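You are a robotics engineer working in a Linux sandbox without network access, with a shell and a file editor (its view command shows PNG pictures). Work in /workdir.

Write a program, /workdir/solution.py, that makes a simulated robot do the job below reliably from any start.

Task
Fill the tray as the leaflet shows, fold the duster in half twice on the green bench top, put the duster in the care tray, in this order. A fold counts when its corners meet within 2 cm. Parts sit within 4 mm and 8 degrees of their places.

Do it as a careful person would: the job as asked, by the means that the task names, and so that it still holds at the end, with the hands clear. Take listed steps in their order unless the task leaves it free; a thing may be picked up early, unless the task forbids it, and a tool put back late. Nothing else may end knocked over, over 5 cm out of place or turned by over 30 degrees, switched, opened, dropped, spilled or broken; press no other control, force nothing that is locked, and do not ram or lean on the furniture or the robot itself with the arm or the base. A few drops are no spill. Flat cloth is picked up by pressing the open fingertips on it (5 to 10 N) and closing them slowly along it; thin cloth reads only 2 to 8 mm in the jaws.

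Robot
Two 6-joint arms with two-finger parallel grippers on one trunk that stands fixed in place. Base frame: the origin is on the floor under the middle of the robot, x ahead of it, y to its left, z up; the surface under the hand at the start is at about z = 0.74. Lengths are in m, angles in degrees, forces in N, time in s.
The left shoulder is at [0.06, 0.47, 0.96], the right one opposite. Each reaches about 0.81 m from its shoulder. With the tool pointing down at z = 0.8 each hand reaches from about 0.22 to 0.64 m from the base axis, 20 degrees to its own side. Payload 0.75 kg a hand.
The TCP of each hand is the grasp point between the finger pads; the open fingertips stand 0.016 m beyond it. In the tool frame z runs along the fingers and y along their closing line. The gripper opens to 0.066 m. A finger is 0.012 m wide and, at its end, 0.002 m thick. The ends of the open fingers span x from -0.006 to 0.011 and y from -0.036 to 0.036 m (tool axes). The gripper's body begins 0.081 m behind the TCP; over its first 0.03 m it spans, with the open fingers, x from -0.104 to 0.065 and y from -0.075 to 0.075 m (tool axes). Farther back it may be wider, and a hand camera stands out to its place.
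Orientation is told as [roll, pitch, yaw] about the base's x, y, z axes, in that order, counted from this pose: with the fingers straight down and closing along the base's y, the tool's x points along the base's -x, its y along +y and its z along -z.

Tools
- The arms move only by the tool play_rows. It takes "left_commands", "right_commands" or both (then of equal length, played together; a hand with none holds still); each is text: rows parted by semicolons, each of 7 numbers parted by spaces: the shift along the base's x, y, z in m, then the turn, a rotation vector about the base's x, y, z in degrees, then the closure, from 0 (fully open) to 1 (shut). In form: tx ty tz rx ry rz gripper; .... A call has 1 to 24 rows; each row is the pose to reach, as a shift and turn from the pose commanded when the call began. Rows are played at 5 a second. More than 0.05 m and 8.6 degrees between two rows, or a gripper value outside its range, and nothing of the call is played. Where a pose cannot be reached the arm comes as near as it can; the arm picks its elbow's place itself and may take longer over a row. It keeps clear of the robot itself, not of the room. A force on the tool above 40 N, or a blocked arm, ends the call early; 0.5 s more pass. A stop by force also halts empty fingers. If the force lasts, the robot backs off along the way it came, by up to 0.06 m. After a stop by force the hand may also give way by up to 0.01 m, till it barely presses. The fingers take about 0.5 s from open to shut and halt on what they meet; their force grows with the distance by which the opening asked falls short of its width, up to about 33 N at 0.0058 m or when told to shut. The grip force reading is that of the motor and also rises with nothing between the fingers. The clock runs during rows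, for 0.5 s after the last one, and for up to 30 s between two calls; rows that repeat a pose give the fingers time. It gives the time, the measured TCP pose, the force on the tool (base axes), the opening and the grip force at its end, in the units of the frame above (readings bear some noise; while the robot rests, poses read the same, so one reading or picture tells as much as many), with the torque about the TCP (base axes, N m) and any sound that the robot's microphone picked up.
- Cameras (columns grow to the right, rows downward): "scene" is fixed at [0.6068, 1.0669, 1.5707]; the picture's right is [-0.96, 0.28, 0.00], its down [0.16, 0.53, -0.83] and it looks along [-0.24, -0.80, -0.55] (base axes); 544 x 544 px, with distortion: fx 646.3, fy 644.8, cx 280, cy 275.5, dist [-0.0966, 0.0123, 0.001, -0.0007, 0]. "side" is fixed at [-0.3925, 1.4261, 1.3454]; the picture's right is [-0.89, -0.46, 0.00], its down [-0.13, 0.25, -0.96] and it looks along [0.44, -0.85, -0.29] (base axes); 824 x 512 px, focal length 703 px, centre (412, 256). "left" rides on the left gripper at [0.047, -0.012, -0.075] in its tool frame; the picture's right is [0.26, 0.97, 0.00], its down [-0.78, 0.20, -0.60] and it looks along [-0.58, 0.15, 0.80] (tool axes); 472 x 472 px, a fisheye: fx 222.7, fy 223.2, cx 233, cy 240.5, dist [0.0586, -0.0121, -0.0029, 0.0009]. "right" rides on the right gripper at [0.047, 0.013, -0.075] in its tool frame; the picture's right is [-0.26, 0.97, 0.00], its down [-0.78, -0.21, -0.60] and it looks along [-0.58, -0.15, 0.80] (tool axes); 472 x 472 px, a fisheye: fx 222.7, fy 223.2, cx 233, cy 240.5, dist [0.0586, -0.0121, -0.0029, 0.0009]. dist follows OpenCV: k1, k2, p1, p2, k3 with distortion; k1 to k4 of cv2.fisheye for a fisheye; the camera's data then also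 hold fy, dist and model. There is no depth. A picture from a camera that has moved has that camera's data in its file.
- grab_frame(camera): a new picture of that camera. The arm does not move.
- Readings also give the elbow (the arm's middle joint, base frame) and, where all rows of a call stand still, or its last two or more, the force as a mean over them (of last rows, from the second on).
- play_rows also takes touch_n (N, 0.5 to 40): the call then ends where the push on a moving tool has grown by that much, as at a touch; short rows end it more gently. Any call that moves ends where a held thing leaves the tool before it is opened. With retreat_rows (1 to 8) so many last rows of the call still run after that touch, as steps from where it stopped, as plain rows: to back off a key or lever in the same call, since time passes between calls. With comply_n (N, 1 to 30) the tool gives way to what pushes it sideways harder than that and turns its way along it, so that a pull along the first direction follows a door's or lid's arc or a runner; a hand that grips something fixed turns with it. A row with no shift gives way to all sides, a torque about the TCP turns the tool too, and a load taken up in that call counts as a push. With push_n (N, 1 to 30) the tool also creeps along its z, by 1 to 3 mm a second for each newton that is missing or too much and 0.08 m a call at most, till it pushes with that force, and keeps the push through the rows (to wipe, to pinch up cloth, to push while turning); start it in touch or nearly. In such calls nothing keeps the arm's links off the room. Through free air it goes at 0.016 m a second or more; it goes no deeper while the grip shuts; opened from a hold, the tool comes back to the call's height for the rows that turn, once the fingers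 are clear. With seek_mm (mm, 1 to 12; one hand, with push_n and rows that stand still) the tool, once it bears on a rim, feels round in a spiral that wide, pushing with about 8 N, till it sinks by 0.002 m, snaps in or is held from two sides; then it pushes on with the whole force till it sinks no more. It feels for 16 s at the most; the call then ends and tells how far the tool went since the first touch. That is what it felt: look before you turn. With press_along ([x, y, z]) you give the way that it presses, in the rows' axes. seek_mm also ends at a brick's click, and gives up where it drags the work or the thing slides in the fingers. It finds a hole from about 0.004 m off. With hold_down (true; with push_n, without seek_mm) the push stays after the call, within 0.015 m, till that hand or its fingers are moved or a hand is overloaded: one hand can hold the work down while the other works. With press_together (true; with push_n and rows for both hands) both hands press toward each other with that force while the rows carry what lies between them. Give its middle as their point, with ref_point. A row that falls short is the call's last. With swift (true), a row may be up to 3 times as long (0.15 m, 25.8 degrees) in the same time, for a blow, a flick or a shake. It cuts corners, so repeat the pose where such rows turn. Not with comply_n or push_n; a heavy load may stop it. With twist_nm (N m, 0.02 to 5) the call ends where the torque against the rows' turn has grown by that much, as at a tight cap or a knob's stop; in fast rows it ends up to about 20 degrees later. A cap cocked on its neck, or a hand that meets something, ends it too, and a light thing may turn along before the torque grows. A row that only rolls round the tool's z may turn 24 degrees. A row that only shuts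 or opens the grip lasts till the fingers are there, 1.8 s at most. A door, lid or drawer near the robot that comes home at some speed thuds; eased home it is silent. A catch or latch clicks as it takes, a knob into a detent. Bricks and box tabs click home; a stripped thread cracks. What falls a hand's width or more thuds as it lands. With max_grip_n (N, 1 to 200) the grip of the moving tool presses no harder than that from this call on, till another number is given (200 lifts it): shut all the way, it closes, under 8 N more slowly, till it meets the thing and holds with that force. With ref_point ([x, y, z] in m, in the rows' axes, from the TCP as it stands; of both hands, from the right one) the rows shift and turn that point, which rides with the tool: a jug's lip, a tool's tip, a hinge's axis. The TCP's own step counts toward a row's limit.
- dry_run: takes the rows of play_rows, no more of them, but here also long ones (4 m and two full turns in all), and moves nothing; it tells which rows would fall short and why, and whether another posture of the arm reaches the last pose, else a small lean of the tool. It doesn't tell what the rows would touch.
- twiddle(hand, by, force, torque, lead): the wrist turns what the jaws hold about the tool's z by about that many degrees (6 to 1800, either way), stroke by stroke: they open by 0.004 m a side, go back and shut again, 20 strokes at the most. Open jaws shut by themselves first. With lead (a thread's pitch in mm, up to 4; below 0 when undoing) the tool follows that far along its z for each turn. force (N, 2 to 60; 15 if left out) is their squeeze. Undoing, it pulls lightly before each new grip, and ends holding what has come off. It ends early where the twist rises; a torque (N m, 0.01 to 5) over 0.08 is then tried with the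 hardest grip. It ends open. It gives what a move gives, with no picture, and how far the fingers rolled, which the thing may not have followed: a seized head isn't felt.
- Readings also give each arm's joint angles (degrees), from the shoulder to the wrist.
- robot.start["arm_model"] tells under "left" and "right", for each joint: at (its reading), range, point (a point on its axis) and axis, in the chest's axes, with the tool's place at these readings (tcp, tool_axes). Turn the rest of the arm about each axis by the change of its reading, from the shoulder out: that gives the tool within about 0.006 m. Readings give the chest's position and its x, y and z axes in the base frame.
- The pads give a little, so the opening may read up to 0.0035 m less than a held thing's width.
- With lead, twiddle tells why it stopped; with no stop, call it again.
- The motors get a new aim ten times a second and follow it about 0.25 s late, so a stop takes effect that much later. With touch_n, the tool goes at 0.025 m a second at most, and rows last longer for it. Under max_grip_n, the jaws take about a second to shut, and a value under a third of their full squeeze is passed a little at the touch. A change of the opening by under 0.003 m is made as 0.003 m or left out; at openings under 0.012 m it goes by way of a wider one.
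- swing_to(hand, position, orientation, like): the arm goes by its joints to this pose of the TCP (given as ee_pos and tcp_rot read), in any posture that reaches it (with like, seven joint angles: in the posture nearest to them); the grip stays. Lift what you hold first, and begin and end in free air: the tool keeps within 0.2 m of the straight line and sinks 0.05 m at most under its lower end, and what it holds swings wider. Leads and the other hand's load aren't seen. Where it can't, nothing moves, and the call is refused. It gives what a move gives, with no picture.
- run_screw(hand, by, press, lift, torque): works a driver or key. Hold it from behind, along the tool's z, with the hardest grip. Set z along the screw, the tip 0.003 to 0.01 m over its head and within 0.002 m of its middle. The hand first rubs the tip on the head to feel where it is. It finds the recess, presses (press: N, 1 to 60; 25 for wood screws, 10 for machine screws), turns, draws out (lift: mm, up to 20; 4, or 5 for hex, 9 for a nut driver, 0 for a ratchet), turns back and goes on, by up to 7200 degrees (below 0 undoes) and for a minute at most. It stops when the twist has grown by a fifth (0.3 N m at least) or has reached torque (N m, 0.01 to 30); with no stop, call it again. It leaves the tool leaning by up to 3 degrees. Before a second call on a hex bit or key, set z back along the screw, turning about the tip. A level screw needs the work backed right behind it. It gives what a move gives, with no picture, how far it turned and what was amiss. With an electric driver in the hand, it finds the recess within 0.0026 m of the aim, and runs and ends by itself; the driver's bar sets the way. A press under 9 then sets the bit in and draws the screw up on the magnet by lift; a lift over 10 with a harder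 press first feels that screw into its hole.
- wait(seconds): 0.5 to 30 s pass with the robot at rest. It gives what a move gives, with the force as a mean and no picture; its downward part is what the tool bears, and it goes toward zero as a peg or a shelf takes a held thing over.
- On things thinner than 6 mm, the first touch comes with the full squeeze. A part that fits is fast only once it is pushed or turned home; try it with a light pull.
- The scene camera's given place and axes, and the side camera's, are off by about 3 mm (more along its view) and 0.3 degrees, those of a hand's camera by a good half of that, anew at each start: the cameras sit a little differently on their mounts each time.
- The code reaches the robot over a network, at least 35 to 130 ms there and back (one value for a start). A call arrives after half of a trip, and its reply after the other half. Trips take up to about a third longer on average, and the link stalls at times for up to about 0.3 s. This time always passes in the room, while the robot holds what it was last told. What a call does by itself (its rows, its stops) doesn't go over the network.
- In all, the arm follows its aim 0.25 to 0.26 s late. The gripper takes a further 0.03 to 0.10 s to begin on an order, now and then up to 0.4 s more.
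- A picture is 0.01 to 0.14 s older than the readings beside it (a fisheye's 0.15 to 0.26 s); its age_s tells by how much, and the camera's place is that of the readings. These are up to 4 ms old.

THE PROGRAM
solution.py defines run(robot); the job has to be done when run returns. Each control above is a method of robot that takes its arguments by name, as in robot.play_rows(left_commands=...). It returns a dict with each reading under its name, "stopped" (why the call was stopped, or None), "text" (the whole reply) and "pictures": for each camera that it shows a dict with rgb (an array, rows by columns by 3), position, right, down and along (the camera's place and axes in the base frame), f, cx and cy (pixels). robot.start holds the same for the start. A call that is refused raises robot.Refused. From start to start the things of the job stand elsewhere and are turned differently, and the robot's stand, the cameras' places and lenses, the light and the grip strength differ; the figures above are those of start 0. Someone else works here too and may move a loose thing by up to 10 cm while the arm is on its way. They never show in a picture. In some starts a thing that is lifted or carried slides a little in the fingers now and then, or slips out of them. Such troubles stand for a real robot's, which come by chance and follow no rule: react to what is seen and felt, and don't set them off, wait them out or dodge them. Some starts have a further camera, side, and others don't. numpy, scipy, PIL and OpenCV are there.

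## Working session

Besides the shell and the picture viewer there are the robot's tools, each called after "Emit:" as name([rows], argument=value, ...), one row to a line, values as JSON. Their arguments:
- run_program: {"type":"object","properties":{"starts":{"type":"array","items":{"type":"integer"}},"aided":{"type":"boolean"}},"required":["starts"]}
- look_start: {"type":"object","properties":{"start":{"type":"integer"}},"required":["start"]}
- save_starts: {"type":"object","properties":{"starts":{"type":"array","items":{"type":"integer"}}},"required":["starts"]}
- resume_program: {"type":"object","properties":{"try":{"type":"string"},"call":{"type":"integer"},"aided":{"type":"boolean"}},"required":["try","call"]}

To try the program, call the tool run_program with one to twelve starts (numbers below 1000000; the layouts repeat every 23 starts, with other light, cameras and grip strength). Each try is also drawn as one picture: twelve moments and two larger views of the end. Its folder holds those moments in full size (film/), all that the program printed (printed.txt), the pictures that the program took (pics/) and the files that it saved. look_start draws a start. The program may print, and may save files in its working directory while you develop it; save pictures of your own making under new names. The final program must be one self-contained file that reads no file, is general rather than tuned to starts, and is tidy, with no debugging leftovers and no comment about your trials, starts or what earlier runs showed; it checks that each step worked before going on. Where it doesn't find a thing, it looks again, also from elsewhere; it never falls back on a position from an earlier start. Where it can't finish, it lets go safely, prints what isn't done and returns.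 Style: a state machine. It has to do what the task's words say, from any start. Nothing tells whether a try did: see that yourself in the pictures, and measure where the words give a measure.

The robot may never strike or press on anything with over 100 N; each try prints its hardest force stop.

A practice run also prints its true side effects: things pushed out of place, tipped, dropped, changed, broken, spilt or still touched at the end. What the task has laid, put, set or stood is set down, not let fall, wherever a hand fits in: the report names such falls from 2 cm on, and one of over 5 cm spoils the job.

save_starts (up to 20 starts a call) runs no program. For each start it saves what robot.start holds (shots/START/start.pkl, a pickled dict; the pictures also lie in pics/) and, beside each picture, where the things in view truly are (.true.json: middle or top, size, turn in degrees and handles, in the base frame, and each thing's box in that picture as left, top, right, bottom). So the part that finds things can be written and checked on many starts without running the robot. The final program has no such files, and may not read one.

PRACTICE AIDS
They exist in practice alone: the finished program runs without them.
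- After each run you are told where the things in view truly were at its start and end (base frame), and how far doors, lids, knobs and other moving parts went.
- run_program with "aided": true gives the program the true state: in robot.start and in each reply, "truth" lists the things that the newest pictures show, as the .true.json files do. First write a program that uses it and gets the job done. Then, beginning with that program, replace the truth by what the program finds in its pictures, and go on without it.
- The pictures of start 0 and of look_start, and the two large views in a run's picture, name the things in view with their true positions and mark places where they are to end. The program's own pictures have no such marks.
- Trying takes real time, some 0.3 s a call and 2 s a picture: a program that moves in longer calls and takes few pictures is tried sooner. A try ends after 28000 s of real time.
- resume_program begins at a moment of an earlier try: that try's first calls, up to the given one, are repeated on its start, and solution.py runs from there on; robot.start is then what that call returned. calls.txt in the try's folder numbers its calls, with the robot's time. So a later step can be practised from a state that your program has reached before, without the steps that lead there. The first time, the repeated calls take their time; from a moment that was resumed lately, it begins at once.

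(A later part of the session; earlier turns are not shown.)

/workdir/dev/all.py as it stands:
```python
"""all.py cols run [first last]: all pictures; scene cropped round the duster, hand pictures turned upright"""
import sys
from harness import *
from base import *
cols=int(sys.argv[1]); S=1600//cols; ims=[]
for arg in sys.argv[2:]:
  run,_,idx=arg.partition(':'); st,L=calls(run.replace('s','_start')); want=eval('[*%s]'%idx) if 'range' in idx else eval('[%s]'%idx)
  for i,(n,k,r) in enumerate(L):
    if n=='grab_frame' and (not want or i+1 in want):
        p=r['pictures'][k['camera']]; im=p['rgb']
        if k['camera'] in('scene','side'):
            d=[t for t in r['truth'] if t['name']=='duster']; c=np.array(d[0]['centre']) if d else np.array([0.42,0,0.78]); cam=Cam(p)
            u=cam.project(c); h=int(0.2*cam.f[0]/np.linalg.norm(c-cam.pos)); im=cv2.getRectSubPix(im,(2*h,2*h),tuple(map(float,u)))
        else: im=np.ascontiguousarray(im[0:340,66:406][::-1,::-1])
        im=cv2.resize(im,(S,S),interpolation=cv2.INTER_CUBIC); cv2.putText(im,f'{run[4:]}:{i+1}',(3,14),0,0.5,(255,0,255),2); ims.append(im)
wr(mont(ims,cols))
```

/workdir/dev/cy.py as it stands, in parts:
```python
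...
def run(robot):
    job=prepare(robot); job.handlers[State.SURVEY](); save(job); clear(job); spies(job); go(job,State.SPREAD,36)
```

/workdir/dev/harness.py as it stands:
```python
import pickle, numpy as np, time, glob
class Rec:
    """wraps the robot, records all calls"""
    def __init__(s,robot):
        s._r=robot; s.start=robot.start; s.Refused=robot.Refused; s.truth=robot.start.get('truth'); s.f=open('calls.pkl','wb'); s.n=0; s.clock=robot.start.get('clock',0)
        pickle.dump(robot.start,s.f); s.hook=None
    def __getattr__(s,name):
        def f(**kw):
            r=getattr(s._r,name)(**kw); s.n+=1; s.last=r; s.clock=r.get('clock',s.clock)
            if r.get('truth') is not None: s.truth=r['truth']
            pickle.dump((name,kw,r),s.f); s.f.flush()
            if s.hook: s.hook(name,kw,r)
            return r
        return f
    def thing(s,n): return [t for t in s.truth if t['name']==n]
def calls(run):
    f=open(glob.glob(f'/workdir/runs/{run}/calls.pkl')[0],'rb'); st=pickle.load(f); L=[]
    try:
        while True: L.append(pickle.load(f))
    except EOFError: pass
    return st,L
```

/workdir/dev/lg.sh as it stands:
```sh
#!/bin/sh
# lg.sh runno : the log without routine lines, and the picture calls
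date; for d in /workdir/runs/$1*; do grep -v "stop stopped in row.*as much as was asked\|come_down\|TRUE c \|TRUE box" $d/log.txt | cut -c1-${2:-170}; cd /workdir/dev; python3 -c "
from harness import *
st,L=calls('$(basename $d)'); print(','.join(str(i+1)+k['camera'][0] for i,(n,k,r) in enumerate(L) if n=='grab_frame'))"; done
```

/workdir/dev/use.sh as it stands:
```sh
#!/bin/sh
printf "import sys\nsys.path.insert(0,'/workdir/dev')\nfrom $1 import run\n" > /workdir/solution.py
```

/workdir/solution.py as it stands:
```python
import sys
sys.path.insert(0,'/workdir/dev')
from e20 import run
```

Emit:
resume_program(try="014_start12", call=146, aided=true)

```text
start 12: the program ran to its end; ended at 497 s after 107 calls; force stops 0; side effects: none; picture: runs/048_start12/film.png
truly, at the start (base frame, m): wax tin middle [0.403, 0.401, 0.755], turned 11.0 degrees; oil bottle middle [0.42, 0.073, 0.782], turned 129.0 degrees; cork sanding block middle [0.39, 0.154, 0.757], turned -96.0 degrees; filler stick middle [0.329, -0.009, 0.766], turned -48.0 degrees; filler stick middle [0.29, 0.257, 0.766], turned -122.0 degrees; duster middle [0.545, 0.223, 0.759], its own corners [[0.529, 0.342, 0.741], [0.517, 0.245, 0.741], [0.643, 0.135, 0.741], [0.479, 0.232, 0.769]], 22% lying open; green bench top top [0.608, -0.05, 0.74], turned -90.0 degrees; care tray top [0.391, -0.375, 0.744], turned -90.0 degrees; care tray middle [0.428, -0.375, 0.755], turned -90.0 degrees; leaflet middle [0.751, -0.102, 0.873], turned -93.0 degrees
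truly, at the end (base frame, m): wax tin middle [0.506, 0.736, 0.755], turned 23.0 degrees; oil bottle middle [0.312, 0.737, 0.782], turned -170.0 degrees; cork sanding block middle [0.457, 0.736, 0.757], turned -53.0 degrees; filler stick middle [0.37, 0.737, 0.766], turned 13.0 degrees; filler stick middle [0.413, 0.736, 0.766], turned -80.0 degrees; duster middle [0.414, -0.377, 0.748], its own corners [[0.356, -0.299, 0.745], [0.359, -0.306, 0.763], [0.375, -0.291, 0.752], [0.372, -0.291, 0.745]], 26% lying open; green bench top top [0.608, -0.05, 0.74], turned -90.0 degrees; care tray top [0.391, -0.375, 0.744], turned -90.0 degrees; care tray middle [0.428, -0.375, 0.755], turned -90.0 degrees; leaflet middle [0.751, -0.102, 0.873], turned -93.0 degrees
```

```bash
cd /workdir; sh dev/lg.sh 048 250
```

```text
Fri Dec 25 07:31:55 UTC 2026
0 311 SPREAD
3 314   TRUE look ('(592 126 741) (597 -136 741) (316 -161 741) (307 127 741)', 0.95, 0.754)
3 314    look area 1.00 stray 11 fit 8 cuts [ 8.1898 12.9424 13.2826  5.1216] front 228 quad [ 314. -161.  604. -137.  593.  150.  301.  134.] GAPS 
3 314 FOLD
6 316    aim [446.9634 127.8108 740.    ] -89.0 [ 458.0475 -134.6278  740.    ] -264.1
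14 330    touch [446.5299 126.9163 743.1654] [ 458.965  -133.2377  744.1903]
21 341   TRUE pinched ('(562 133 741) (564 -145 741) (342 -164 741) (333 125 741)', 0.77, 0.775)
23 341    pinch left 1.9 [442.319  128.5373 749.3561] right 2.4 [ 453.5465 -138.096   749.1631]
27 347   TRUE hanging ('(194 138 796) (190 -133 802) (187 -151 799) (194 140 797)', 0.09, 0.94)
27 347    stretch span 270 pull 5.5 [200.1103 135.2036 914.0391] [ 202.7965 -134.826   915.3631]
30 356 REVIEW
33 358   TRUE look ('(301 141 747) (298 -138 757) (300 -150 760) (303 137 746)', 0.48, 0.761)
33 358    look area 0.50 stray 6 fit 14 cuts [9.553  2.1024 5.5708 4.2529] front 228 quad [ 292. -150.  427. -151.  447.  151.  296.  149.] GAPS 21:13 30:5
33 358 SLIDE
49 388 REVIEW
52 392   TRUE look ('(539 79 747) (259 41 756) (250 38 759) (535 76 746)', 0.48, 0.761)
52 392    look area 0.50 stray 10 fit 17 cuts [ 0.7876  4.2569  6.946  13.9672] front 228 quad [266. -81. 558. -59. 542.  93. 239.  52.] GAPS 21:10 30:5
52 392 FOLD
55 394    aim [393.3727  61.7683 740.    ] -81.3 [411.2761 -54.8674 740.    ] -261.3
64 410    touch [393.4866  61.5166 745.1434] [411.2824 -54.3141 745.2336]
68 422   TRUE pinched ('(514 72 748) (284 51 754) (279 50 757) (506 72 744)', 0.39, 0.777)
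70 422    pinch left 2.4 [389.3014  63.7374 752.5374] right 2.4 [407.0711 -55.034  751.1809]
75 430   TRUE hanging ('(215 45 782) (185 45 787) (182 69 800) (201 54 792)', 0.06, 0.938)
75 430    stretch span 127 pull 15.1 [199.2129  63.3928 911.2921] [200.1827 -63.8724 913.0586]
78 438 REVIEW
81 440   TRUE look ('(286 52 741) (291 48 756) (304 69 743) (305 62 741)', 0.28, 0.759)
81 440    look area 0.28 stray 16 fit 19 cuts [ 4.57    6.2267  5.8636 21.1272] front 228 quad [291. -82. 442. -82. 445.  70. 282.  79.] GAPS 10:16 20:25 21:28 30:21 31:25 32:7
81 440 STOW
100 484   TRUE pinched ('(296 38 741) (302 33 758) (314 54 746) (314 48 741)', 0.25, 0.765)
100 484    pinch right 2.4 [418.0583 -65.9116 748.4758]
104 494 CONFIRM
107 497   TRUE end ('(356 -299 745) (359 -306 763) (375 -291 752) (372 -291 745)', 0.26, 0.765)
107 497    confirm GAPS 10:20 20:22 21:25 30:18 31:27 32:8
107 497 END State.DONE
2l,3r,5l,6r,13l,14r,21s,22l,23r,27s,32l,33r,51l,52r,54l,55r,63l,64r,68s,69l,70r,75s,80l,81r,100s,106r,107s
```

```bash
cd /workdir/dev; python3 all.py 4 048s12:32,33,51,52,54,55,69,70,75,80,81,106
```

```text
(no output)
```

View /workdir/dev/a.png

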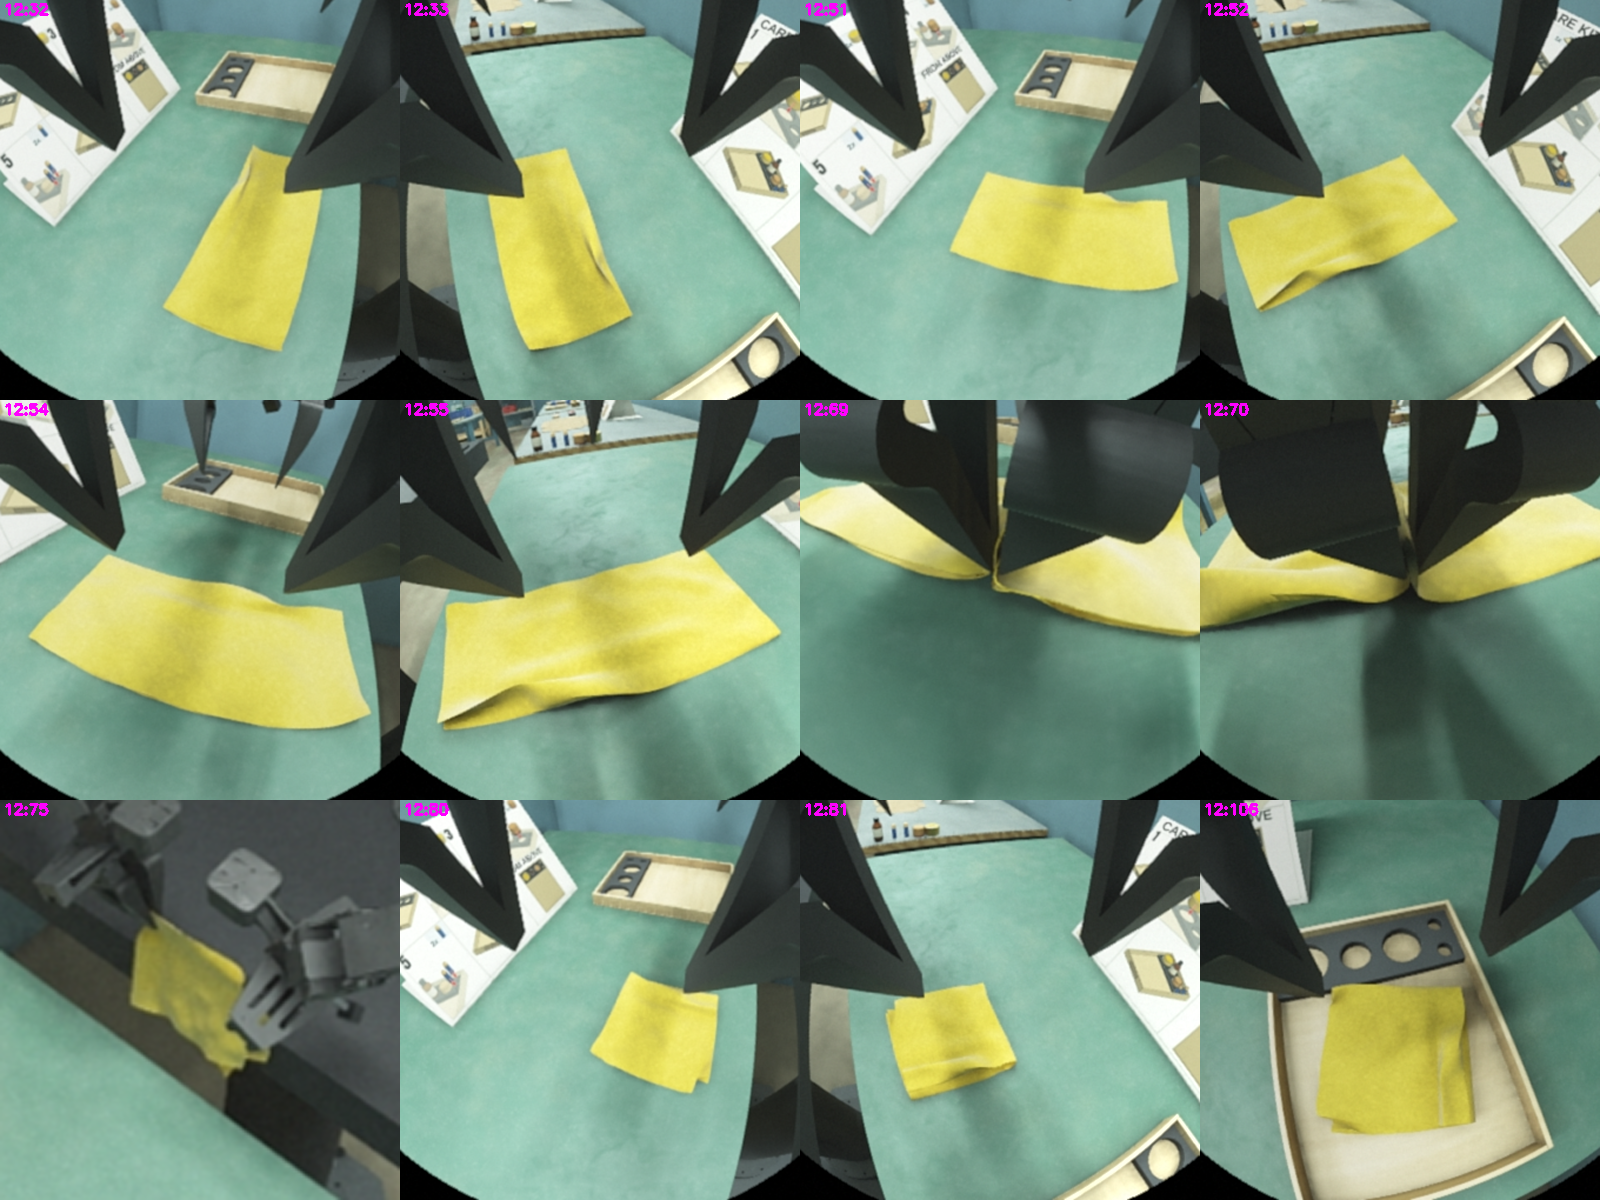

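```bash
cd /workdir; sed -i 's/go(job,State.SPREAD,36)/go(job,State.SPREAD,24)/' dev/cy.py; sh dev/use.sh cy
```

```text
(no output)
```

Emit:
run_program(starts=[0,1,2,3,4,5,6,7,8,9,10,11], aided=true)

```text
start 0: the program ran to its end; ended at 658 s after 364 calls; force stops 0; side effects: none; picture: runs/049_start0/film.png
truly, at the start (base frame, m): wax tin middle [0.338, 0.373, 0.755], turned -179.0 degrees; oil bottle middle [0.436, 0.051, 0.782], turned -117.0 degrees; cork sanding block middle [0.385, 0.289, 0.757], turned -34.0 degrees; filler stick middle [0.327, 0.159, 0.766], turned 64.0 degrees; filler stick middle [0.399, 0.103, 0.766], turned 143.0 degrees; duster middle [0.587, 0.19, 0.762], its own corners [[0.561, 0.305, 0.745], [0.565, 0.2, 0.741], [0.689, 0.135, 0.741], [0.544, 0.22, 0.779]], 20% lying open; green bench top top [0.608, -0.05, 0.74], turned -90.0 degrees; care tray top [0.391, -0.375, 0.744], turned -90.0 degrees; care tray middle [0.428, -0.375, 0.755], turned -90.0 degrees; leaflet middle [0.753, -0.193, 0.873], turned -91.0 degrees
truly, at the end (base frame, m): wax tin middle [0.492, 0.748, 0.755], turned -157.0 degrees; oil bottle middle [0.298, 0.19, 0.757], turned -62.0 degrees; cork sanding block middle [0.436, 0.734, 0.757], turned -4.0 degrees; filler stick middle [0.343, 0.747, 0.766], turned 113.0 degrees; filler stick middle [0.404, 0.747, 0.766], turned -169.0 degrees; duster middle [0.391, 0.041, 0.751], its own corners [[0.398, -0.093, 0.741], [0.403, -0.009, 0.756], [0.363, 0.234, 0.75], [0.315, 0.028, 0.743]], 42% lying open; green bench top top [0.608, -0.05, 0.74], turned -90.0 degrees; care tray top [0.391, -0.375, 0.744], turned -90.0 degrees; care tray middle [0.428, -0.375, 0.755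], turned -90.0 degrees

start 1: the program ran to its end; ended at 656 s after 364 calls; force stops 0; side effects: care wax on the floor; care oil on the floor; care block on the floor; care stick2 on the floor; picture: runs/049_start1/film.png
truly, at the start (base frame, m): wax tin middle [0.414, 0.282, 0.755], turned -114.0 degrees; oil bottle middle [0.363, 0.443, 0.782], turned -55.0 degrees; cork sanding block middle [0.503, 0.485, 0.757], turned -30.0 degrees; filler stick middle [0.333, 0.108, 0.766], turned -157.0 degrees; filler stick middle [0.389, 0.151, 0.766], turned -7.0 degrees; duster middle [0.577, 0.214, 0.761], its own corners [[0.538, 0.324, 0.742], [0.554, 0.225, 0.741], [0.692, 0.144, 0.742], [0.52, 0.237, 0.756]], 20% lying open; green bench top top [0.658, 0.0, 0.74], turned -90.0 degrees; care tray top [0.441, -0.325, 0.744], turned -90.0 degrees
truly, at the end (base frame, m): wax tin middle [0.516, 0.396, 0.027], turned -178.0 degrees; oil bottle middle [0.293, 0.625, 0.017], turned 0.0 degrees; cork sanding block middle [0.443, 0.732, 0.022], turned 1.0 degrees; filler stick middle [0.309, 0.371, 0.748], turned -126.0 degrees; filler stick middle [0.396, 0.807, 0.014], turned 0.0 degrees; duster middle [0.417, 0.015, 0.744], its own corners [[0.31, -0.145, 0.742], [0.543, -0.11, 0.76], [0.545, 0.171, 0.741], [0.266, 0.13, 0.741]], 87% lying open; green bench top top [0.658, 0.0, 0.74], turned -90.0 degrees; care tray top [0.441, -0.325, 0.744], turned -90.0 degrees; care tray middle [0.478, -0.325, 0.755], turned -90.0 degrees
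truly, parts that move: sample box lid flap turns from 90 (shut) to 0 (open) degrees: 0 at the start, 0 to 0 on the way, 0 at the end

start 2: the program ran to its end; ended at 540 s after 306 calls; force stops 0; side effects: none; picture: runs/049_start2/film.png
truly, at the start (base frame, m): wax tin middle [0.373, 0.182, 0.755], turned -125.0 degrees; oil bottle middle [0.438, 0.375, 0.782], turned 150.0 degrees; cork sanding block middle [0.313, 0.087, 0.757], turned -139.0 degrees; filler stick middle [0.493, 0.36, 0.766], turned 43.0 degrees; filler stick middle [0.366, 0.28, 0.766], turned -172.0 degrees; duster middle [0.561, 0.245, 0.756], its own corners [[0.537, 0.364, 0.743], [0.53, 0.267, 0.744], [0.646, 0.152, 0.741], [0.54, 0.263, 0.787]], 20% lying open; green bench top top [0.608, -0.05, 0.74], turned -90.0 degrees; care tray top [0.391, -0.375, 0.744], turned -90.0 degrees
truly, at the end (base frame, m): wax tin middle [0.484, 0.742, 0.755], turned -81.0 degrees; oil bottle middle [0.297, 0.745, 0.782], turned 165.0 degrees; cork sanding block middle [0.435, 0.725, 0.757], turned -84.0 degrees; filler stick middle [0.352, 0.745, 0.766], turned 55.0 degrees; filler stick middle [0.399, 0.746, 0.766], turned -141.0 degrees; duster middle [0.363, -0.069, 0.752], its own corners [[0.431, 0.027, 0.741], [0.35, -0.199, 0.742], [0.354, -0.056, 0.741], [0.327, 0.031, 0.741]], 43% lying open; green bench top top [0.608, -0.05, 0.74], turned -90.0 degrees; care tray top [0.391, -0.375, 0.744], turned -90.0 degrees; care tray middle [0.428, -0.375, 0.755], turned -90.0 degrees
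truly, parts that move: sample box lid flap turns from 90 (shut) to 0 (open) degrees: 0 at the start, 0 to 0 on the way, 0 at the end; sample box right lid wing turns from 90 (shut) to 0 (open) degrees: 0 at the start, 0 to 0 on the way, 0 at the end; sample box lid turns from 90 (shut) to 0 (open) degrees: 0 at the start, 0 to 0 on the way, 0 at the end; sample box left lid wing turns from 90 (shut) to 0 (open) degrees: 0 at the start, 0 to 0 on the way, 0 at the end

start 3: the program ran to its end; ended at 657 s after 361 calls; force stops 0; side effects: none; picture: runs/049_start3/film.png
truly, at the start (base frame, m): wax tin middle [0.296, 0.396, 0.755], turned 66.0 degrees; oil bottle middle [0.49, 0.39, 0.782], turned -102.0 degrees; cork sanding block middle [0.368, 0.135, 0.757], turned -20.0 degrees; filler stick middle [0.406, 0.189, 0.766], turned 169.0 degrees; filler stick middle [0.396, 0.076, 0.766], turned 174.0 degrees; duster middle [0.544, 0.205, 0.757], its own corners [[0.521, 0.317, 0.741], [0.547, 0.227, 0.74], [0.617, 0.09, 0.741], [0.493, 0.219, 0.773]], 20% lying open; green bench top top [0.608, -0.05, 0.74], turned -90.0 degrees; care tray top [0.391, -0.375, 0.744], turned -90.0 degrees
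truly, at the end (base frame, m): oil bottle middle [0.307, 0.746, 0.782], turned -91.0 degrees; cork sanding block middle [0.452, 0.723, 0.757], turned 30.0 degrees; filler stick middle [0.352, 0.745, 0.766], turned -151.0 degrees; filler stick middle [0.406, 0.744, 0.766], turned -136.0 degrees; duster middle [0.405, 0.009, 0.743], its own corners [[0.54, 0.161, 0.742], [0.549, -0.128, 0.744], [0.262, -0.14, 0.741], [0.27, 0.149, 0.741]], 92% lying open; green bench top top [0.608, -0.05, 0.74], turned -90.0 degrees; care tray top [0.391, -0.375, 0.744], turned -90.0 degrees; leaflet middle [0.731, -0.292, 0.873], turned -88.0 degrees; care tray middle [0.428, -0.375, 0.755], turned -90.0 degrees

start 4: the program ran to its end; ended at 604 s after 337 calls; force stops 0; side effects: none; picture: runs/049_start4/film.png
truly, at the start (base frame, m): wax tin middle [0.386, 0.322, 0.755], turned -41.0 degrees; oil bottle middle [0.387, 0.011, 0.782], turned 104.0 degrees; cork sanding block middle [0.316, 0.17, 0.757], turned -63.0 degrees; filler stick middle [0.449, 0.451, 0.766], turned 147.0 degrees; filler stick middle [0.272, 0.304, 0.766], turned 88.0 degrees; duster middle [0.539, 0.231, 0.758], its own corners [[0.529, 0.348, 0.741], [0.541, 0.251, 0.74], [0.626, 0.129, 0.741], [0.491, 0.247, 0.762]], 20% lying open; green bench top top [0.608, -0.05, 0.74], turned -90.0 degrees; care tray top [0.391, -0.375, 0.744], turned -90.0 degrees
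truly, at the end (base frame, m): wax tin middle [0.494, 0.753, 0.755], turned -17.0 degrees; cork sanding block middle [0.426, 0.753, 0.757], turned -9.0 degrees; filler stick middle [0.35, 0.752, 0.766], turned 155.0 degrees; filler stick middle [0.395, 0.752, 0.766], turned 120.0 degrees; duster middle [0.406, 0.005, 0.743], its own corners [[0.256, 0.058, 0.746], [0.539, 0.081, 0.741], [0.541, 0.097, 0.742], [0.264, 0.051, 0.748]], 50% lying open; green bench top top [0.608, -0.05, 0.74], turned -90.0 degrees; care tray top [0.391, -0.375, 0.744], turned -90.0 degrees; care tray middle [0.428, -0.375, 0.755], turned -90.0 degrees; leaflet middle [0.794, -0.152, 0.873], turned -71.0 degrees

start 5: the program ran to its end; ended at 606 s after 316 calls; force stops 0; side effects: none; picture: runs/049_start5/film.png
truly, at the start (base frame, m): wax tin middle [0.328, 0.086, 0.755], turned -137.0 degrees; oil bottle middle [0.344, 0.163, 0.782], turned -65.0 degrees; cork sanding block middle [0.467, 0.436, 0.757], turned -168.0 degrees; filler stick middle [0.378, 0.436, 0.766], turned -162.0 degrees; filler stick middle [0.29, 0.248, 0.766], turned 22.0 degrees; duster middle [0.551, 0.197, 0.758], its own corners [[0.481, 0.305, 0.747], [0.525, 0.213, 0.741], [0.676, 0.129, 0.741], [0.496, 0.192, 0.764]], 21% lying open; green bench top top [0.608, -0.05, 0.74], turned -90.0 degrees; care tray top [0.391, -0.375, 0.744], turned -90.0 degrees
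truly, at the end (base frame, m): wax tin middle [0.495, 0.742, 0.755], turned -81.0 degrees; oil bottle middle [0.299, 0.746, 0.782], turned -18.0 degrees; cork sanding block middle [0.438, 0.731, 0.757], turned -163.0 degrees; filler stick middle [0.35, 0.748, 0.766], turned -155.0 degrees; filler stick middle [0.395, 0.745, 0.766], turned 65.0 degrees; duster middle [0.385, -0.043, 0.753], its own corners [[0.37, -0.223, 0.76], [0.387, 0.021, 0.753], [0.388, 0.055, 0.744], [0.455, -0.044, 0.741]], 31% lying open; green bench top top [0.608, -0.05, 0.74], turned -90.0 degrees; care tray top [0.391, -0.375, 0.744], turned -90.0 degrees; care tray middle [0.428, -0.375, 0.755], turned -90.0 degrees; leaflet middle [0.735, -0.151, 0.873], turned -87.0 degrees

start 6: the program ran to its end; ended at 654 s after 366 calls; force stops 1, the hardest at 59 N; side effects: care cloth on the floor; picture: runs/049_start6/film.png
truly, at the start (base frame, m): wax tin middle [0.418, 0.379, 0.755], turned -168.0 degrees; oil bottle middle [0.374, 0.233, 0.782], turned -178.0 degrees; cork sanding block middle [0.435, 0.025, 0.757], turned -112.0 degrees; filler stick middle [0.338, 0.16, 0.766], turned 67.0 degrees; filler stick middle [0.353, 0.394, 0.766], turned 33.0 degrees; duster middle [0.563, 0.243, 0.76], its own corners [[0.524, 0.363, 0.741], [0.524, 0.259, 0.746], [0.654, 0.138, 0.741], [0.562, 0.267, 0.788]], 19% lying open; green bench top top [0.608, -0.05, 0.74], turned -90.0 degrees; care tray top [0.391, -0.375, 0.744], turned -90.0 degrees; care tray middle [0.428, -0.375, 0.755], turned -90.0 degrees; leaflet middle [0.76, -0.155, 0.873], turned -90.0 degrees
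truly, at the end (base frame, m): wax tin middle [0.494, 0.75, 0.755], turned -153.0 degrees; oil bottle middle [0.295, 0.746, 0.782], turned -142.0 degrees; cork sanding block middle [0.431, 0.748, 0.757], turned -63.0 degrees; filler stick middle [0.348, 0.748, 0.766], turned 115.0 degrees; filler stick middle [0.391, 0.75, 0.766], turned 47.0 degrees; duster middle [0.226, -0.014, 0.046], its own corners [[0.147, 0.105, 0.047], [0.336, -0.017, 0.002], [0.157, 0.032, 0.062], [0.158, -0.058, 0.061]], 35% lying open; green bench top top [0.608, -0.05, 0.74], turned -90.0 degrees; care tray top [0.391, -0.375, 0.744], turned -90.0 degrees; care tray middle [0.428, -0.375, 0.755], turned -90.0 degrees; leaflet middle [0.76, -0.155, 0.873], turned -90.0 degrees

start 7: the program ran to its end; ended at 598 s after 335 calls; force stops 0; side effects: care wax on the floor; care oil on the floor; care block on the floor; care stick1 on the floor; care stick2 on the floor; picture: runs/049_start7/film.png
truly, at the start (base frame, m): wax tin middle [0.321, 0.379, 0.755], turned -40.0 degrees; oil bottle middle [0.317, 0.475, 0.782], turned -38.0 degrees; cork sanding block middle [0.346, 0.302, 0.757], turned 180.0 degrees; filler stick middle [0.378, 0.506, 0.766], turned -61.0 degrees; filler stick middle [0.585, 0.406, 0.766], turned 0.0 degrees; duster middle [0.524, 0.259, 0.76], its own corners [[0.491, 0.359, 0.741], [0.506, 0.265, 0.741], [0.615, 0.162, 0.741], [0.488, 0.264, 0.786]], 20% lying open; green bench top top [0.608, 0.05, 0.74], turned -90.0 degrees; care tray top [0.391, -0.275, 0.744], turned -90.0 degrees; care tray middle [0.428, -0.275, 0.755], turned -90.0 degrees
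truly, at the end (base frame, m): wax tin middle [0.495, 0.746, 0.015], turned -27.0 degrees; oil bottle middle [0.297, 0.748, 0.042], turned -39.0 degrees; cork sanding block middle [0.435, 0.744, 0.017], turned -149.0 degrees; filler stick middle [0.349, 0.75, 0.026], turned -67.0 degrees; filler stick middle [0.398, 0.745, 0.026], turned 9.0 degrees; duster middle [0.438, -0.283, 0.752], its own corners [[0.401, -0.193, 0.749], [0.4, -0.192, 0.746], [0.384, -0.202, 0.745], [0.414, -0.196, 0.745]], 24% lying open; green bench top top [0.608, 0.05, 0.74], turned -90.0 degrees; care tray top [0.391, -0.276, 0.744], turned -90.0 degrees; care tray middle [0.428, -0.276, 0.755], turned -90.0 degrees; leaflet middle [0.764, -0.118, 0.873], turned -89.0 degrees

start 8: the program ran to its end; ended at 459 s after 264 calls; force stops 0; side effects: none; picture: runs/049_start8/film.png
truly, at the start (base frame, m): wax tin middle [0.311, 0.105, 0.755], turned 176.0 degrees; oil bottle middle [0.317, 0.31, 0.782], turned 171.0 degrees; cork sanding block middle [0.535, 0.404, 0.757], turned 59.0 degrees; filler stick middle [0.416, 0.418, 0.766], turned -156.0 degrees; filler stick middle [0.309, 0.227, 0.766], turned 70.0 degrees; duster middle [0.547, 0.244, 0.758], its own corners [[0.522, 0.37, 0.744], [0.528, 0.261, 0.741], [0.632, 0.158, 0.741], [0.54, 0.262, 0.786]], 20% lying open; green bench top top [0.608, -0.05, 0.74], turned -90.0 degrees; care tray top [0.391, -0.375, 0.744], turned -90.0 degrees; care tray middle [0.428, -0.375, 0.755], turned -90.0 degrees
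truly, at the end (base frame, m): wax tin middle [0.527, 0.758, 0.767], turned -61.0 degrees; oil bottle middle [0.288, 0.754, 0.782], turned -156.0 degrees; cork sanding block middle [0.462, 0.737, 0.757], turned 66.0 degrees; filler stick middle [0.344, 0.751, 0.766], turned -146.0 degrees; filler stick middle [0.398, 0.754, 0.766], turned 114.0 degrees; duster middle [0.424, -0.391, 0.751], its own corners [[0.351, -0.328, 0.745], [0.389, -0.304, 0.745], [0.357, -0.315, 0.748], [0.353, -0.329, 0.746]], 25% lying open; green bench top top [0.608, -0.05, 0.74], turned -90.0 degrees; care tray top [0.391, -0.375, 0.744], turned -90.0 degrees; care tray middle [0.428, -0.375, 0.755], turned -90.0 degrees; leaflet middle [0.721, -0.163, 0.873], turned -86.0 degrees
truly, parts that move: sample box lid flap turns from 90 (shut) to 0 (open) degrees: 0 at the start, 0 to 0 on the way, 0 at the end; sample box right lid wing turns from 90 (shut) to 0 (open) degrees: 0 at the start, 0 to 0 on the way, 0 at the end; sample box lid turns from 90 (shut) to 0 (open) degrees: 0 at the start, 0 to 0 on the way, 0 at the end; sample box left lid wing turns from 90 (shut) to 0 (open) degrees: 0 at the start, 0 to 0 on the way, 0 at the end

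start 9: the program ran to its end; ended at 624 s after 321 calls; force stops 1, the hardest at 40 N; side effects: none; picture: runs/049_start9/film.png
truly, at the start (base frame, m): wax tin middle [0.381, 0.256, 0.755], turned 148.0 degrees; oil bottle middle [0.391, 0.086, 0.782], turned 21.0 degrees; cork sanding block middle [0.298, 0.06, 0.757], turned 57.0 degrees; filler stick middle [0.42, -0.165, 0.766], turned -80.0 degrees; filler stick middle [0.332, 0.17, 0.766], turned 156.0 degrees; duster middle [0.497, -0.047, 0.757], its own corners [[0.455, 0.065, 0.741], [0.479, -0.041, 0.741], [0.611, -0.126, 0.741], [0.416, -0.08, 0.741]], 27% lying open; green bench top top [0.608, -0.25, 0.74], turned -90.0 degrees; care tray top [0.391, -0.575, 0.744], turned -90.0 degrees
truly, at the end (base frame, m): wax tin middle [0.37, 0.261, 0.755], turned 146.0 degrees; oil bottle middle [0.294, 0.75, 0.782], turned 66.0 degrees; cork sanding block middle [0.44, 0.731, 0.757], turned 121.0 degrees; filler stick middle [0.349, -0.746, 0.766], turned -123.0 degrees; filler stick middle [0.401, 0.745, 0.766], turned -164.0 degrees; duster middle [0.405, -0.002, 0.743], its own corners [[0.55, 0.06, 0.752], [0.26, 0.044, 0.744], [0.247, 0.042, 0.746], [0.529, 0.069, 0.764]], 47% lying open; green bench top top [0.608, -0.25, 0.74], turned -90.0 degrees; care tray top [0.391, -0.575, 0.744], turned -90.0 degrees; care tray middle [0.428, -0.575, 0.755], turned -90.0 degrees; leaflet middle [0.725, -0.483, 0.873], turned -99.0 degrees

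start 10: the program ran to its end; ended at 641 s after 352 calls; force stops 0; side effects: none; picture: runs/049_start10/film.png
truly, at the start (base frame, m): wax tin middle [0.371, 0.091, 0.755], turned -61.0 degrees; oil bottle middle [0.335, 0.246, 0.782], turned -76.0 degrees; cork sanding block middle [0.303, -0.046, 0.757], turned 8.0 degrees; filler stick middle [0.286, 0.073, 0.766], turned -95.0 degrees; filler stick middle [0.372, -0.122, 0.766], turned 59.0 degrees; duster middle [0.511, 0.062, 0.759], its own corners [[0.486, 0.175, 0.741], [0.495, 0.079, 0.741], [0.598, -0.04, 0.741], [0.467, 0.081, 0.766]], 19% lying open; green bench top top [0.608, -0.25, 0.74], turned -90.0 degrees; care tray top [0.391, -0.575, 0.744], turned -90.0 degrees; care tray middle [0.428, -0.575, 0.755], turned -90.0 degrees
truly, at the end (base frame, m): wax tin middle [0.489, 0.743, 0.755], turned -12.0 degrees; oil bottle middle [0.296, 0.747, 0.782], turned -37.0 degrees; cork sanding block middle [0.464, -0.74, 0.757], turned -50.0 degrees; filler stick middle [0.346, 0.747, 0.766], turned -36.0 degrees; filler stick middle [0.395, -0.742, 0.766], turned 12.0 degrees; duster middle [0.362, -0.001, 0.743], its own corners [[0.296, 0.146, 0.741], [0.298, 0.139, 0.743], [0.299, -0.142, 0.759], [0.299, -0.144, 0.741]], 49% lying open; green bench top top [0.608, -0.25, 0.74], turned -90.0 degrees; care tray top [0.391, -0.575, 0.744], turned -90.0 degrees; leaflet middle [0.775, -0.27, 0.873], turned -82.0 degrees

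start 11: the program ran to its end; ended at 643 s after 333 calls; force stops 0; side effects: none; picture: runs/049_start11/film.png
truly, at the start (base frame, m): wax tin middle [0.286, 0.379, 0.755], turned 20.0 degrees; oil bottle middle [0.382, 0.167, 0.782], turned -2.0 degrees; cork sanding block middle [0.287, 0.26, 0.757], turned 61.0 degrees; filler stick middle [0.498, 0.384, 0.766], turned 94.0 degrees; filler stick middle [0.243, 0.165, 0.766], turned -51.0 degrees; duster middle [0.533, 0.21, 0.759], its own corners [[0.492, 0.323, 0.741], [0.494, 0.214, 0.746], [0.65, 0.129, 0.741], [0.475, 0.22, 0.76]], 20% lying open; green bench top top [0.608, -0.05, 0.74], turned -90.0 degrees; care tray top [0.391, -0.375, 0.744], turned -90.0 degrees
truly, at the end (base frame, m): wax tin middle [0.483, 0.737, 0.755], turned 43.0 degrees; oil bottle middle [0.452, 0.43, 0.757], turned 59.0 degrees; cork sanding block middle [0.433, 0.748, 0.757], turned 103.0 degrees; filler stick middle [0.341, 0.747, 0.766], turned 105.0 degrees; filler stick middle [0.403, 0.745, 0.766], turned 4.0 degrees; duster middle [0.328, 0.02, 0.747], its own corners [[0.248, -0.164, 0.741], [0.236, 0.064, 0.741], [0.457, 0.128, 0.741], [0.251, 0.113, 0.741]], 46% lying open; green bench top top [0.608, -0.05, 0.74], turned -90.0 degrees; care tray top [0.391, -0.375, 0.744], turned -90.0 degrees; care tray middle [0.428, -0.375, 0.755], turned -90.0 degrees; leaflet middle [0.785, -0.19, 0.873], turned -74.0 degrees
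truly, parts that move: sample box lid flap turns from 90 (shut) to 0 (open) degrees: 0 at the start, 0 to 0 on the way, 0 at the end; sample box right lid wing turns from 90 (shut) to 0 (open) degrees: 0 at the start, 0 to 0 on the way, 0 at the end; sample box lid turns from 90 (shut) to 0 (open) degrees: 0 at the start, 0 to 0 on the way, 0 at the end; sample box left lid wing turns from 90 (shut) to 0 (open) degrees: 0 at the start, 0 to 0 on the way, 0 at the end
```

```bash
cd /workdir; cat > dev/sm.py <<'E'
"""sm.py run: one compact line a start"""
import sys,glob,re
for d in sorted(glob.glob('/workdir/runs/%s_*'%sys.argv[1]),key=lambda d:int(d.split('start')[1])):
    out=[]
    for l in open(d+'/log.txt'):
        w=l.split()
        if len(w)<3: continue
        if w[2]=='look': out.append('[%s %s s%s f%s%s]'%(w[0],w[4][1:] if w[4][0]=='0' else w[4],w[6],w[8],(' '+l.split('GAPS')[1].strip()) if prev in('REVIEW',) else ''))
        elif w[2]=='SETBACK': out.append('!'+' '.join(w[3:9]))
        elif w[2]=='choose_tips' and w[3]=='way': out.append('w'+w[4])
        elif w[2]=='confirm': out.append(' '.join(w[3:]))
        elif w[2].isupper() and len(w)==3:
            prev=w[2]
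            if w[2] not in('SPREAD','REVIEW','SURVEY'): out.append(w[2])
    print(d.split('_')[1],' '.join(out))
E
python3 dev/sm.py 049
```

```text
start0 [56 .26 s22 f169] DRAG [84 .34 s1000 f274] w-1 HANG [113 .59 s27 f103] w1 HANG [138 .96 s15 f18] w-1 HANG [169 .91 s17 f21] SLIDE [189 .61 s20 f126] w1 HANG [212 .93 s13 f18] w-1 HANG [245 .83 s23 f70] w-1 HANG [273 .83 s12 f60] w-1 HANG !the duster slipped out of the [297 .45 s30 f133] w1 HANG [325 .59 s30 f176] DRAG [347 .24 s18 f209] DRAG
start1 [53 .26 s28 f209] DRAG [82 .25 s31 f200] DRAG [103 .23 s23 f204] DRAG [128 .29 s31 f178] DRAG [155 .37 s25 f171] w1 HANG [185 .41 s9 f150] w1 HANG [212 .79 s18 f118] w-1 HANG [236 .97 s12 f20] SLIDE [255 .77 s9 f60] w-1 HANG [279 .98 s12 f15] SLIDE [300 .80 s9 f63] w-1 HANG [338 .91 s16 f38] w-1 HANG
start2 [53 .22 s20 f202] DRAG [79 .43 s1000 f1711] w1 HANG [104 .54 s18 f160] w-1 HANG [134 .93 s16 f35] w1 HANG [156 .90 s27 f21] SLIDE [172 .86 s26 f27] w1 HANG [194 1.01 s5 f9] FOLD [223 .52 s4 f12 21:3 30:9] SLIDE [238 .51 s7 f11 21:4 30:9] FOLD [264 .29 s33 f49 10:17 20:54 21:69 30:51 31:67 32:7] [267 .29 s33 f139] DRAG [287 .48 s32 f139] DRAG [306 .45 s26 f211]
start3 [59 .21 s25 f212] DRAG [76 .27 s18 f211] DRAG [96 .38 s37 f151] DRAG [115 .32 s1000 f229] w1 HANG [141 .47 s17 f144] DRAG [163 .29 s21 f193] DRAG [190 .24 s13 f229] DRAG [214 .49 s22 f108] w-1 HANG [244 .80 s15 f63] w1 HANG [274 .87 s17 f39] w-1 HANG [303 .87 s19 f50] w1 HANG [336 .88 s22 f38] w1 HANG
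start4 [59 .20 s18 f203] DRAG [86 .29 s1000 f171] DRAG !the duster slipped out of the [105 .29 s18 f239] DRAG [127 .41 s29 f162] w-1 HANG !the duster slipped out of the [152 .41 s16 f138] w1 HANG [178 .59 s22 f173] DRAG [200 .31 s14 f195] w-1 HANG [229 .46 s25 f174] w-1 HANG [252 .94 s17 f14] SLIDE [269 .77 s15 f59] w1 HANG [294 1.00 s9 f8] FOLD [323 .53 s4 f13 21:16 30:10] SLIDE
start5 [56 .22 s17 f207] DRAG [75 .27 s23 f187] DRAG [99 .42 s25 f191] w1 HANG !stopped in row 6 (right hand): [117 .25 s24 f156] DRAG [140 .25 s23 f246] DRAG !the duster slipped out of the [162 .27 s22 f229] DRAG !the duster slipped out of the [186 .28 s20 f228] DRAG [203 .35 s43 f223] w1 HANG [226 .64 s38 f122] w-1 HANG [259 .72 s11 f75] DRAG [280 .29 s18 f255] DRAG [299 .30 s19 f246] DRAG
start6 [56 .22 s27 f195] DRAG [82 .39 s23 f221] w1 HANG [112 .79 s23 f40] w1 HANG [138 .87 s41 f29] w1 HANG [166 .66 s12 f78] w-1 HANG !left hand out of reach, approached [191 .32 s16 f168] w1 HANG !the duster slipped out of the [215 .09 s1000 f286] DRAG !the duster slipped out of the [238 .09 s1000 f207] DRAG !the duster slipped out of the [262 .09 s1000 f208] DRAG !the duster slipped out of the [292 .09 s1000 f1444] DRAG !stopped in row 10 (right hand): !the duster was not found on !the duster was not found on !the duster was not found on !the duster was not found on
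start7 [59 .23 s24 f189] DRAG [82 .28 s18 f204] DRAG [105 .31 s19 f173] w1 HANG [132 .39 s14 f185] DRAG [154 .35 s15 f130] w1 HANG [179 .92 s7 f37] w-1 HANG [206 .84 s21 f72] w-1 HANG [234 .98 s11 f12] FOLD [259 .49 s8 f15 10:6 32:7] SLIDE [280 .49 s8 f17 10:6 32:8] FOLD [309 .26 s14 f19 10:2 20:22 21:22 30:16 31:17 32:28] STOW CONFIRM GAPS 10:3 20:20 21:19 30:14 31:15 32:31
start8 [59 .23 s30 f183] DRAG [82 .41 s35 f211] DRAG [104 .35 s31 f142] w1 HANG [131 .82 s10 f86] w-1 HANG [164 .97 s9 f12] FOLD [195 .51 s14 f17 10:33 32:14] SLIDE [212 .51 s14 f21 10:34 32:14] FOLD [239 .27 s9 f27 10:47 20:15 21:36 30:2 31:47 32:16] STOW CONFIRM GAPS 10:45 20:15 21:34 30:2 31:44 32:15
start9 [55 .28 s31 f203] DRAG !the duster slipped out of the [74 .27 s29 f260] DRAG !stopped in row 4 (left hand): [90 .29 s1000 f846] DRAG [112 .38 s24 f130] w1 HANG !the duster slipped out of the [135 .23 s18 f204] DRAG [154 .30 s26 f253] DRAG [172 .32 s21 f145] w1 HANG [196 .45 s22 f172] w-1 HANG [229 .90 s12 f60] w1 HANG !stopped in row 10 (left hand): [254 .47 s21 f146] w1 HANG [279 1.00 s9 f13] FOLD [307 .51 s19 f22 21:14 30:25] SLIDE
start10 [55 .19 s16 f189] DRAG [81 .45 s24 f147] w1 HANG [108 .85 s23 f43] w-1 HANG !the duster slipped out of the [130 .36 s14 f102] DRAG [157 .38 s16 f175] w-1 HANG !the duster slipped out of the [176 .32 s47 f161] w1 HANG !the duster slipped out of the [196 .24 s14 f165] DRAG [215 .49 s25 f169] DRAG [241 .35 s20 f198] w1 HANG [267 .36 s43 f210] w1 HANG [298 .97 s14 f7] w1 HANG [330 1.01 s6 f7] FOLD
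start11 [53 .20 s18 f217] DRAG [75 .25 s32 f169] DRAG [102 .48 s27 f120] w1 HANG !the duster slipped out of the [124 .23 s1000 f1010] DRAG [144 .57 s38 f127] DRAG [167 .56 s29 f147] DRAG [190 .31 s18 f206] DRAG [212 .33 s20 f195] w-1 HANG [245 .39 s20 f196] DRAG [264 .46 s16 f134] DRAG [287 .45 s21 f222] w-1 HANG [319 .46 s16 f159] DRAG !the duster slipped out of the
```

```bash
cd /workdir/dev; cat tops.py harness.py; grep -v "come_down\|as much as was asked" ../runs/049_start8/log.txt | cut -c1-220 | head -50
```

```text
"""tops.py cols run:n,n -> top-down maps of the looks that ended at call n (all looks if 'all')"""
import sys,re
from data import *
from base import mont,wr
class Run:
    def __init__(s,run):
        s.name=run; s.st,s.L=calls(run); s.arms={h:Arm(h,s.st) for h in('left','right')}
        f=f'/workdir/runs/{run}/cal.pkl'
        try:
            for h,(e,c) in pickle.load(open(f,'rb')).items(): s.arms[h].errors,s.arms[h].camera_shift=e,c
        except FileNotFoundError:
            from replay import Replay,Stop
            job=Job(Replay(run)); job.filling.survey(); s.arms={a.side:a for a in job.body.arms}
            pickle.dump({h:(a.errors,a.camera_shift) for h,a in s.arms.items()},open(f,'wb'))
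        s.log=open(f'/workdir/runs/{run}/log.txt').read().splitlines()
    def pic(s,n):
        for name,k,r in s.L[n-1::-1]:
            if 'left_ee_pos' in r:
                for a in s.arms.values(): a.read(r)
                break
        name,k,r=s.L[n-1]; p=Picture(r['pictures'][k['camera']],s.arms[k['camera']]); p.truth=r.get('truth'); p.i=n
        d=[t for t in p.truth or [] if t['name']=='duster']; p.corners=np.array(d[0]['own_corners']) if d else None
        return p
    def group(s,n):
        P=[]
        while s.L[n-1][0]=='grab_frame' or (s.L[n-2][0]=='grab_frame' and s.L[n-3][0]=='grab_frame'):
            if s.L[n-1][0]=='grab_frame' and s.L[n-1][1]['camera'] in s.arms: P.append(s.pic(n))
            n-=1
        return P
    def looks(s): return [int(l.split()[0]) for l in s.log if ' look area' in l]
def top(P,mid,half=0.2,res=0.001,z=0.741):
    X,Y=np.meshgrid(np.arange(half,-half,-res)+mid[0],np.arange(half,-half,-res)+mid[1],indexing='ij'); G=np.dstack([X,Y,0*X+z])
    W=0;I=0
    for p in P:
        u=p.pixels(G); w=(sample(p.open,u)+1e-4)*(0.3/np.linalg.norm(G-p.pos,axis=2))**30; W=W+w; I=I+w[...,None]*sample(p.rgb,u)
    return np.uint8(I/W[...,None]),lambda q:(int((mid[1]+half-q[1])/res),int((mid[0]+half-q[0])/res))
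def show(R,n,half=0.2,res=0.001,mid=None):
    P=R.group(n); o=Outline(P); im,px=top(P,o.middle if mid is None else mid,half,res)
    for q in o.ring[::2]: cv2.circle(im,px(q),0,(255,0,0),-1)
    for t in o.tips(): cv2.putText(im,'%d'%(t.odds*100),px(t.pos),0,0.45,(255,255,255),1)
    c=[p.corners for p in P if p.corners is not None]
    for q in (c[0] if c else []): cv2.circle(im,px(q),3,(0,0,255),-1)
    cv2.putText(im,f'{R.name[9:]}:{n}',(3,14),0,0.5,(255,0,255),2); return im
if __name__=='__main__':
    cols=int(sys.argv[1]); ims=[]
    for a in sys.argv[2:]:
        run,idx=a.split(':'); R=Run(run.replace('s','_start'))
        for n in (R.looks()[:int(idx[3:] or 99)] if idx.startswith('all') else eval('['+idx+']')): ims.append(show(R,n,res=0.4*cols/1600))
    wr(mont(ims,cols))
import pickle, numpy as np, time, glob
class Rec:
    """wraps the robot, records all calls"""
    def __init__(s,robot):
        s._r=robot; s.start=robot.start; s.Refused=robot.Refused; s.truth=robot.start.get('truth'); s.f=open('calls.pkl','wb'); s.n=0; s.clock=robot.start.get('clock',0)
        pickle.dump(robot.start,s.f); s.hook=None
    def __getattr__(s,name):
        def f(**kw):
            r=getattr(s._r,name)(**kw); s.n+=1; s.last=r; s.clock=r.get('clock',s.clock)
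            if r.get('truth') is not None: s.truth=r['truth']
            pickle.dump((name,kw,r),s.f); s.f.flush()
            if s.hook: s.hook(name,kw,r)
            return r
        return f
    def thing(s,n): return [t for t in s.truth if t['name']==n]
def calls(run):
    f=open(glob.glob(f'/workdir/runs/{run}/calls.pkl')[0],'rb'); st=pickle.load(f); L=[]
    try:
        while True: L.append(pickle.load(f))
    except EOFError: pass
    return st,L
0 0 SURVEY
28 41    survey fi[309.3549 223.0582]0.80 wa[309.247  101.8089]0.61 oi[318.1896 306.1569]0.66 fi[418.7525 414.1466]0.77 co[537.9202 398.212 ]0.53 ca[ 420.5994 -379.3421]0.00
50 92 SPREAD
59 101   TRUE look ('(522 370 744) (528 261 741) (632 158 741) (540 262 786)', 0.2, 0.792)
59 101    look area 0.23 stray 30 fit 183 cuts [20.6242 13.0287 35.6383  5.1068] front 226 quad [566.  88. 643. 159. 536. 392. 500. 237.] GAPS 31:47
59 101    choose_tips left [544.3393 334.8915]
59 101 DRAG
72 130   TRUE pinched ('(508 349 765) (531 264 741) (632 152 741) (565 271 766)', 0.22, 0.786)
72 130    pinch left 1.6 [534.9852 333.8702 753.556 ]
76 143 SPREAD
82 149   TRUE look ('(397 237 741) (351 -36 749) (366 -115 743) (343 113 741)', 0.41, 0.769)
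82 149    look area 0.41 stray 35 fit 211 cuts [56.8125 30.2294 18.1853  4.0442] front 226 quad [ 270. -109.  430.  -82.  375.  254.  310.  213.] GAPS 21:81
82 149    choose_tips right [363.7197 -90.3411]
82 149 DRAG
94 170   TRUE pinched ('(397 232 741) (355 -46 744) (373 -103 745) (344 111 741)', 0.41, 0.774)
94 170    pinch right 1.6 [357.718  -94.4032 752.2719]
98 182 SPREAD
104 188   TRUE look ('(380 82 741) (382 -84 741) (379 -224 752) (412 52 741)', 0.34, 0.787)
104 188    look area 0.35 stray 31 fit 142 cuts [90.8989  2.861  39.1499 21.624 ] front 226 quad [ 344. -316.  402. -149.  426.   82.  280.   71.] GAPS 30:44
104 188    choose_tips way 1 [401.8598  15.5581]-5/0 [ 373.7268 -196.254 ]-11/0
104 188 HANG
118 212   TRUE pinched ('(371 81 741) (370 -76 741) (376 -203 749) (403 23 741)', 0.32, 0.787)
118 212    pinch left 3.2 [382.5418   6.0225 748.4214] right 2.0 [ 363.4563 -190.8977  755.9048]
120 216   TRUE hanging ('(125 114 911) (179 -62 833) (214 -112 1065) (227 113 1072)', 0.16, 1.098)
120 216    stretch span 196 pull 14.1 [ 208.4572   96.5782 1079.9485] [ 199.0761  -99.2243 1074.3539]
125 227 SPREAD
131 233   TRUE look ('(396 256 741) (275 -7 743) (537 -128 741) (545 158 741)', 0.79, 0.764)
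131 233    look area 0.82 stray 10 fit 86 cuts [ 4.5083 16.7792  7.6852 13.9603] front 226 quad [ 268.   -9.  545. -144.  555.  137.  400.  265.] GAPS 
131 233    choose_tips way -1 [302.4218 -14.3053]-112/0 [ 510.0895 -109.9686]72/0
131 233 HANG
149 267   TRUE pinched ('(394 256 741) (295 -9 741) (508 -119 741) (545 158 741)', 0.74, 0.764)
149 267    pinch left 2.0 [307.5215  -5.9748 747.5657] right 2.2 [ 496.5949 -106.9306  745.0012]
153 274   TRUE hanging ('(564 144 810) (552 85 1056) (567 -101 1050) (582 -109 830)', 0.1, 1.083)
153 274    stretch span 200 pull 12.2 [ 552.3001   95.7383 1066.7759] [ 572.8232 -103.4743 1069.3065]
161 288 SPREAD
164 292   TRUE look ('(483 186 741) (205 105 738) (257 -162 741) (534 -90 741)', 0.93, 0.752)
164 292    look area 0.97 stray 9 fit 12 cuts [ 0.5184  2.9519  6.695  11.1899] front 226 quad [ 254. -162.  533.  -95.  485.  186.  205.  121.] GAPS 
164 292 FOLD
167 294    aim [346.1038 142.0461 740.    ] -75.6 [ 390.9899 -114.7851  740.    ] -256.2
176 310    touch [346.6379 141.1917 743.9327] [ 391.1184 -114.8278  742.1991]
182 320   TRUE pinched ('(455 184 741) (225 115 743) (283 -156 741) (506 -102 741)', 0.78, 0.779)
184 320    pinch left 2.0 [343.9011 143.1116 758.5664] right 2.2 [ 387.8501 -117.3371  752.4532]
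189 327   TRUE hanging ('(210 145 795) (194 119 776) (199 -155 793) (202 -139 794)', 0.08, 0.939)
189 327    stretch span 270 pull 11.1 [198.1482 134.6243 908.9957] [ 199.4331 -135.5686  912.2692]
192 335 REVIEW
195 337   TRUE look ('(302 151 745) (281 125 743) (299 -153 741) (298 -139 741)', 0.5, 0.753)
195 337    look area 0.51 stray 14 fit 17 cuts [ 2.6365  2.5318  1.1098 17.1636] front 226 quad [ 292. -155.  441. -146.  427.  143.  284.  150.] GAPS 10:33 32:14
195 337 SLIDE
209 366 REVIEW
212 369   TRUE look ('(551 77 745) (524 97 744) (246 59 741) (260 61 741)', 0.5, 0.754)
```

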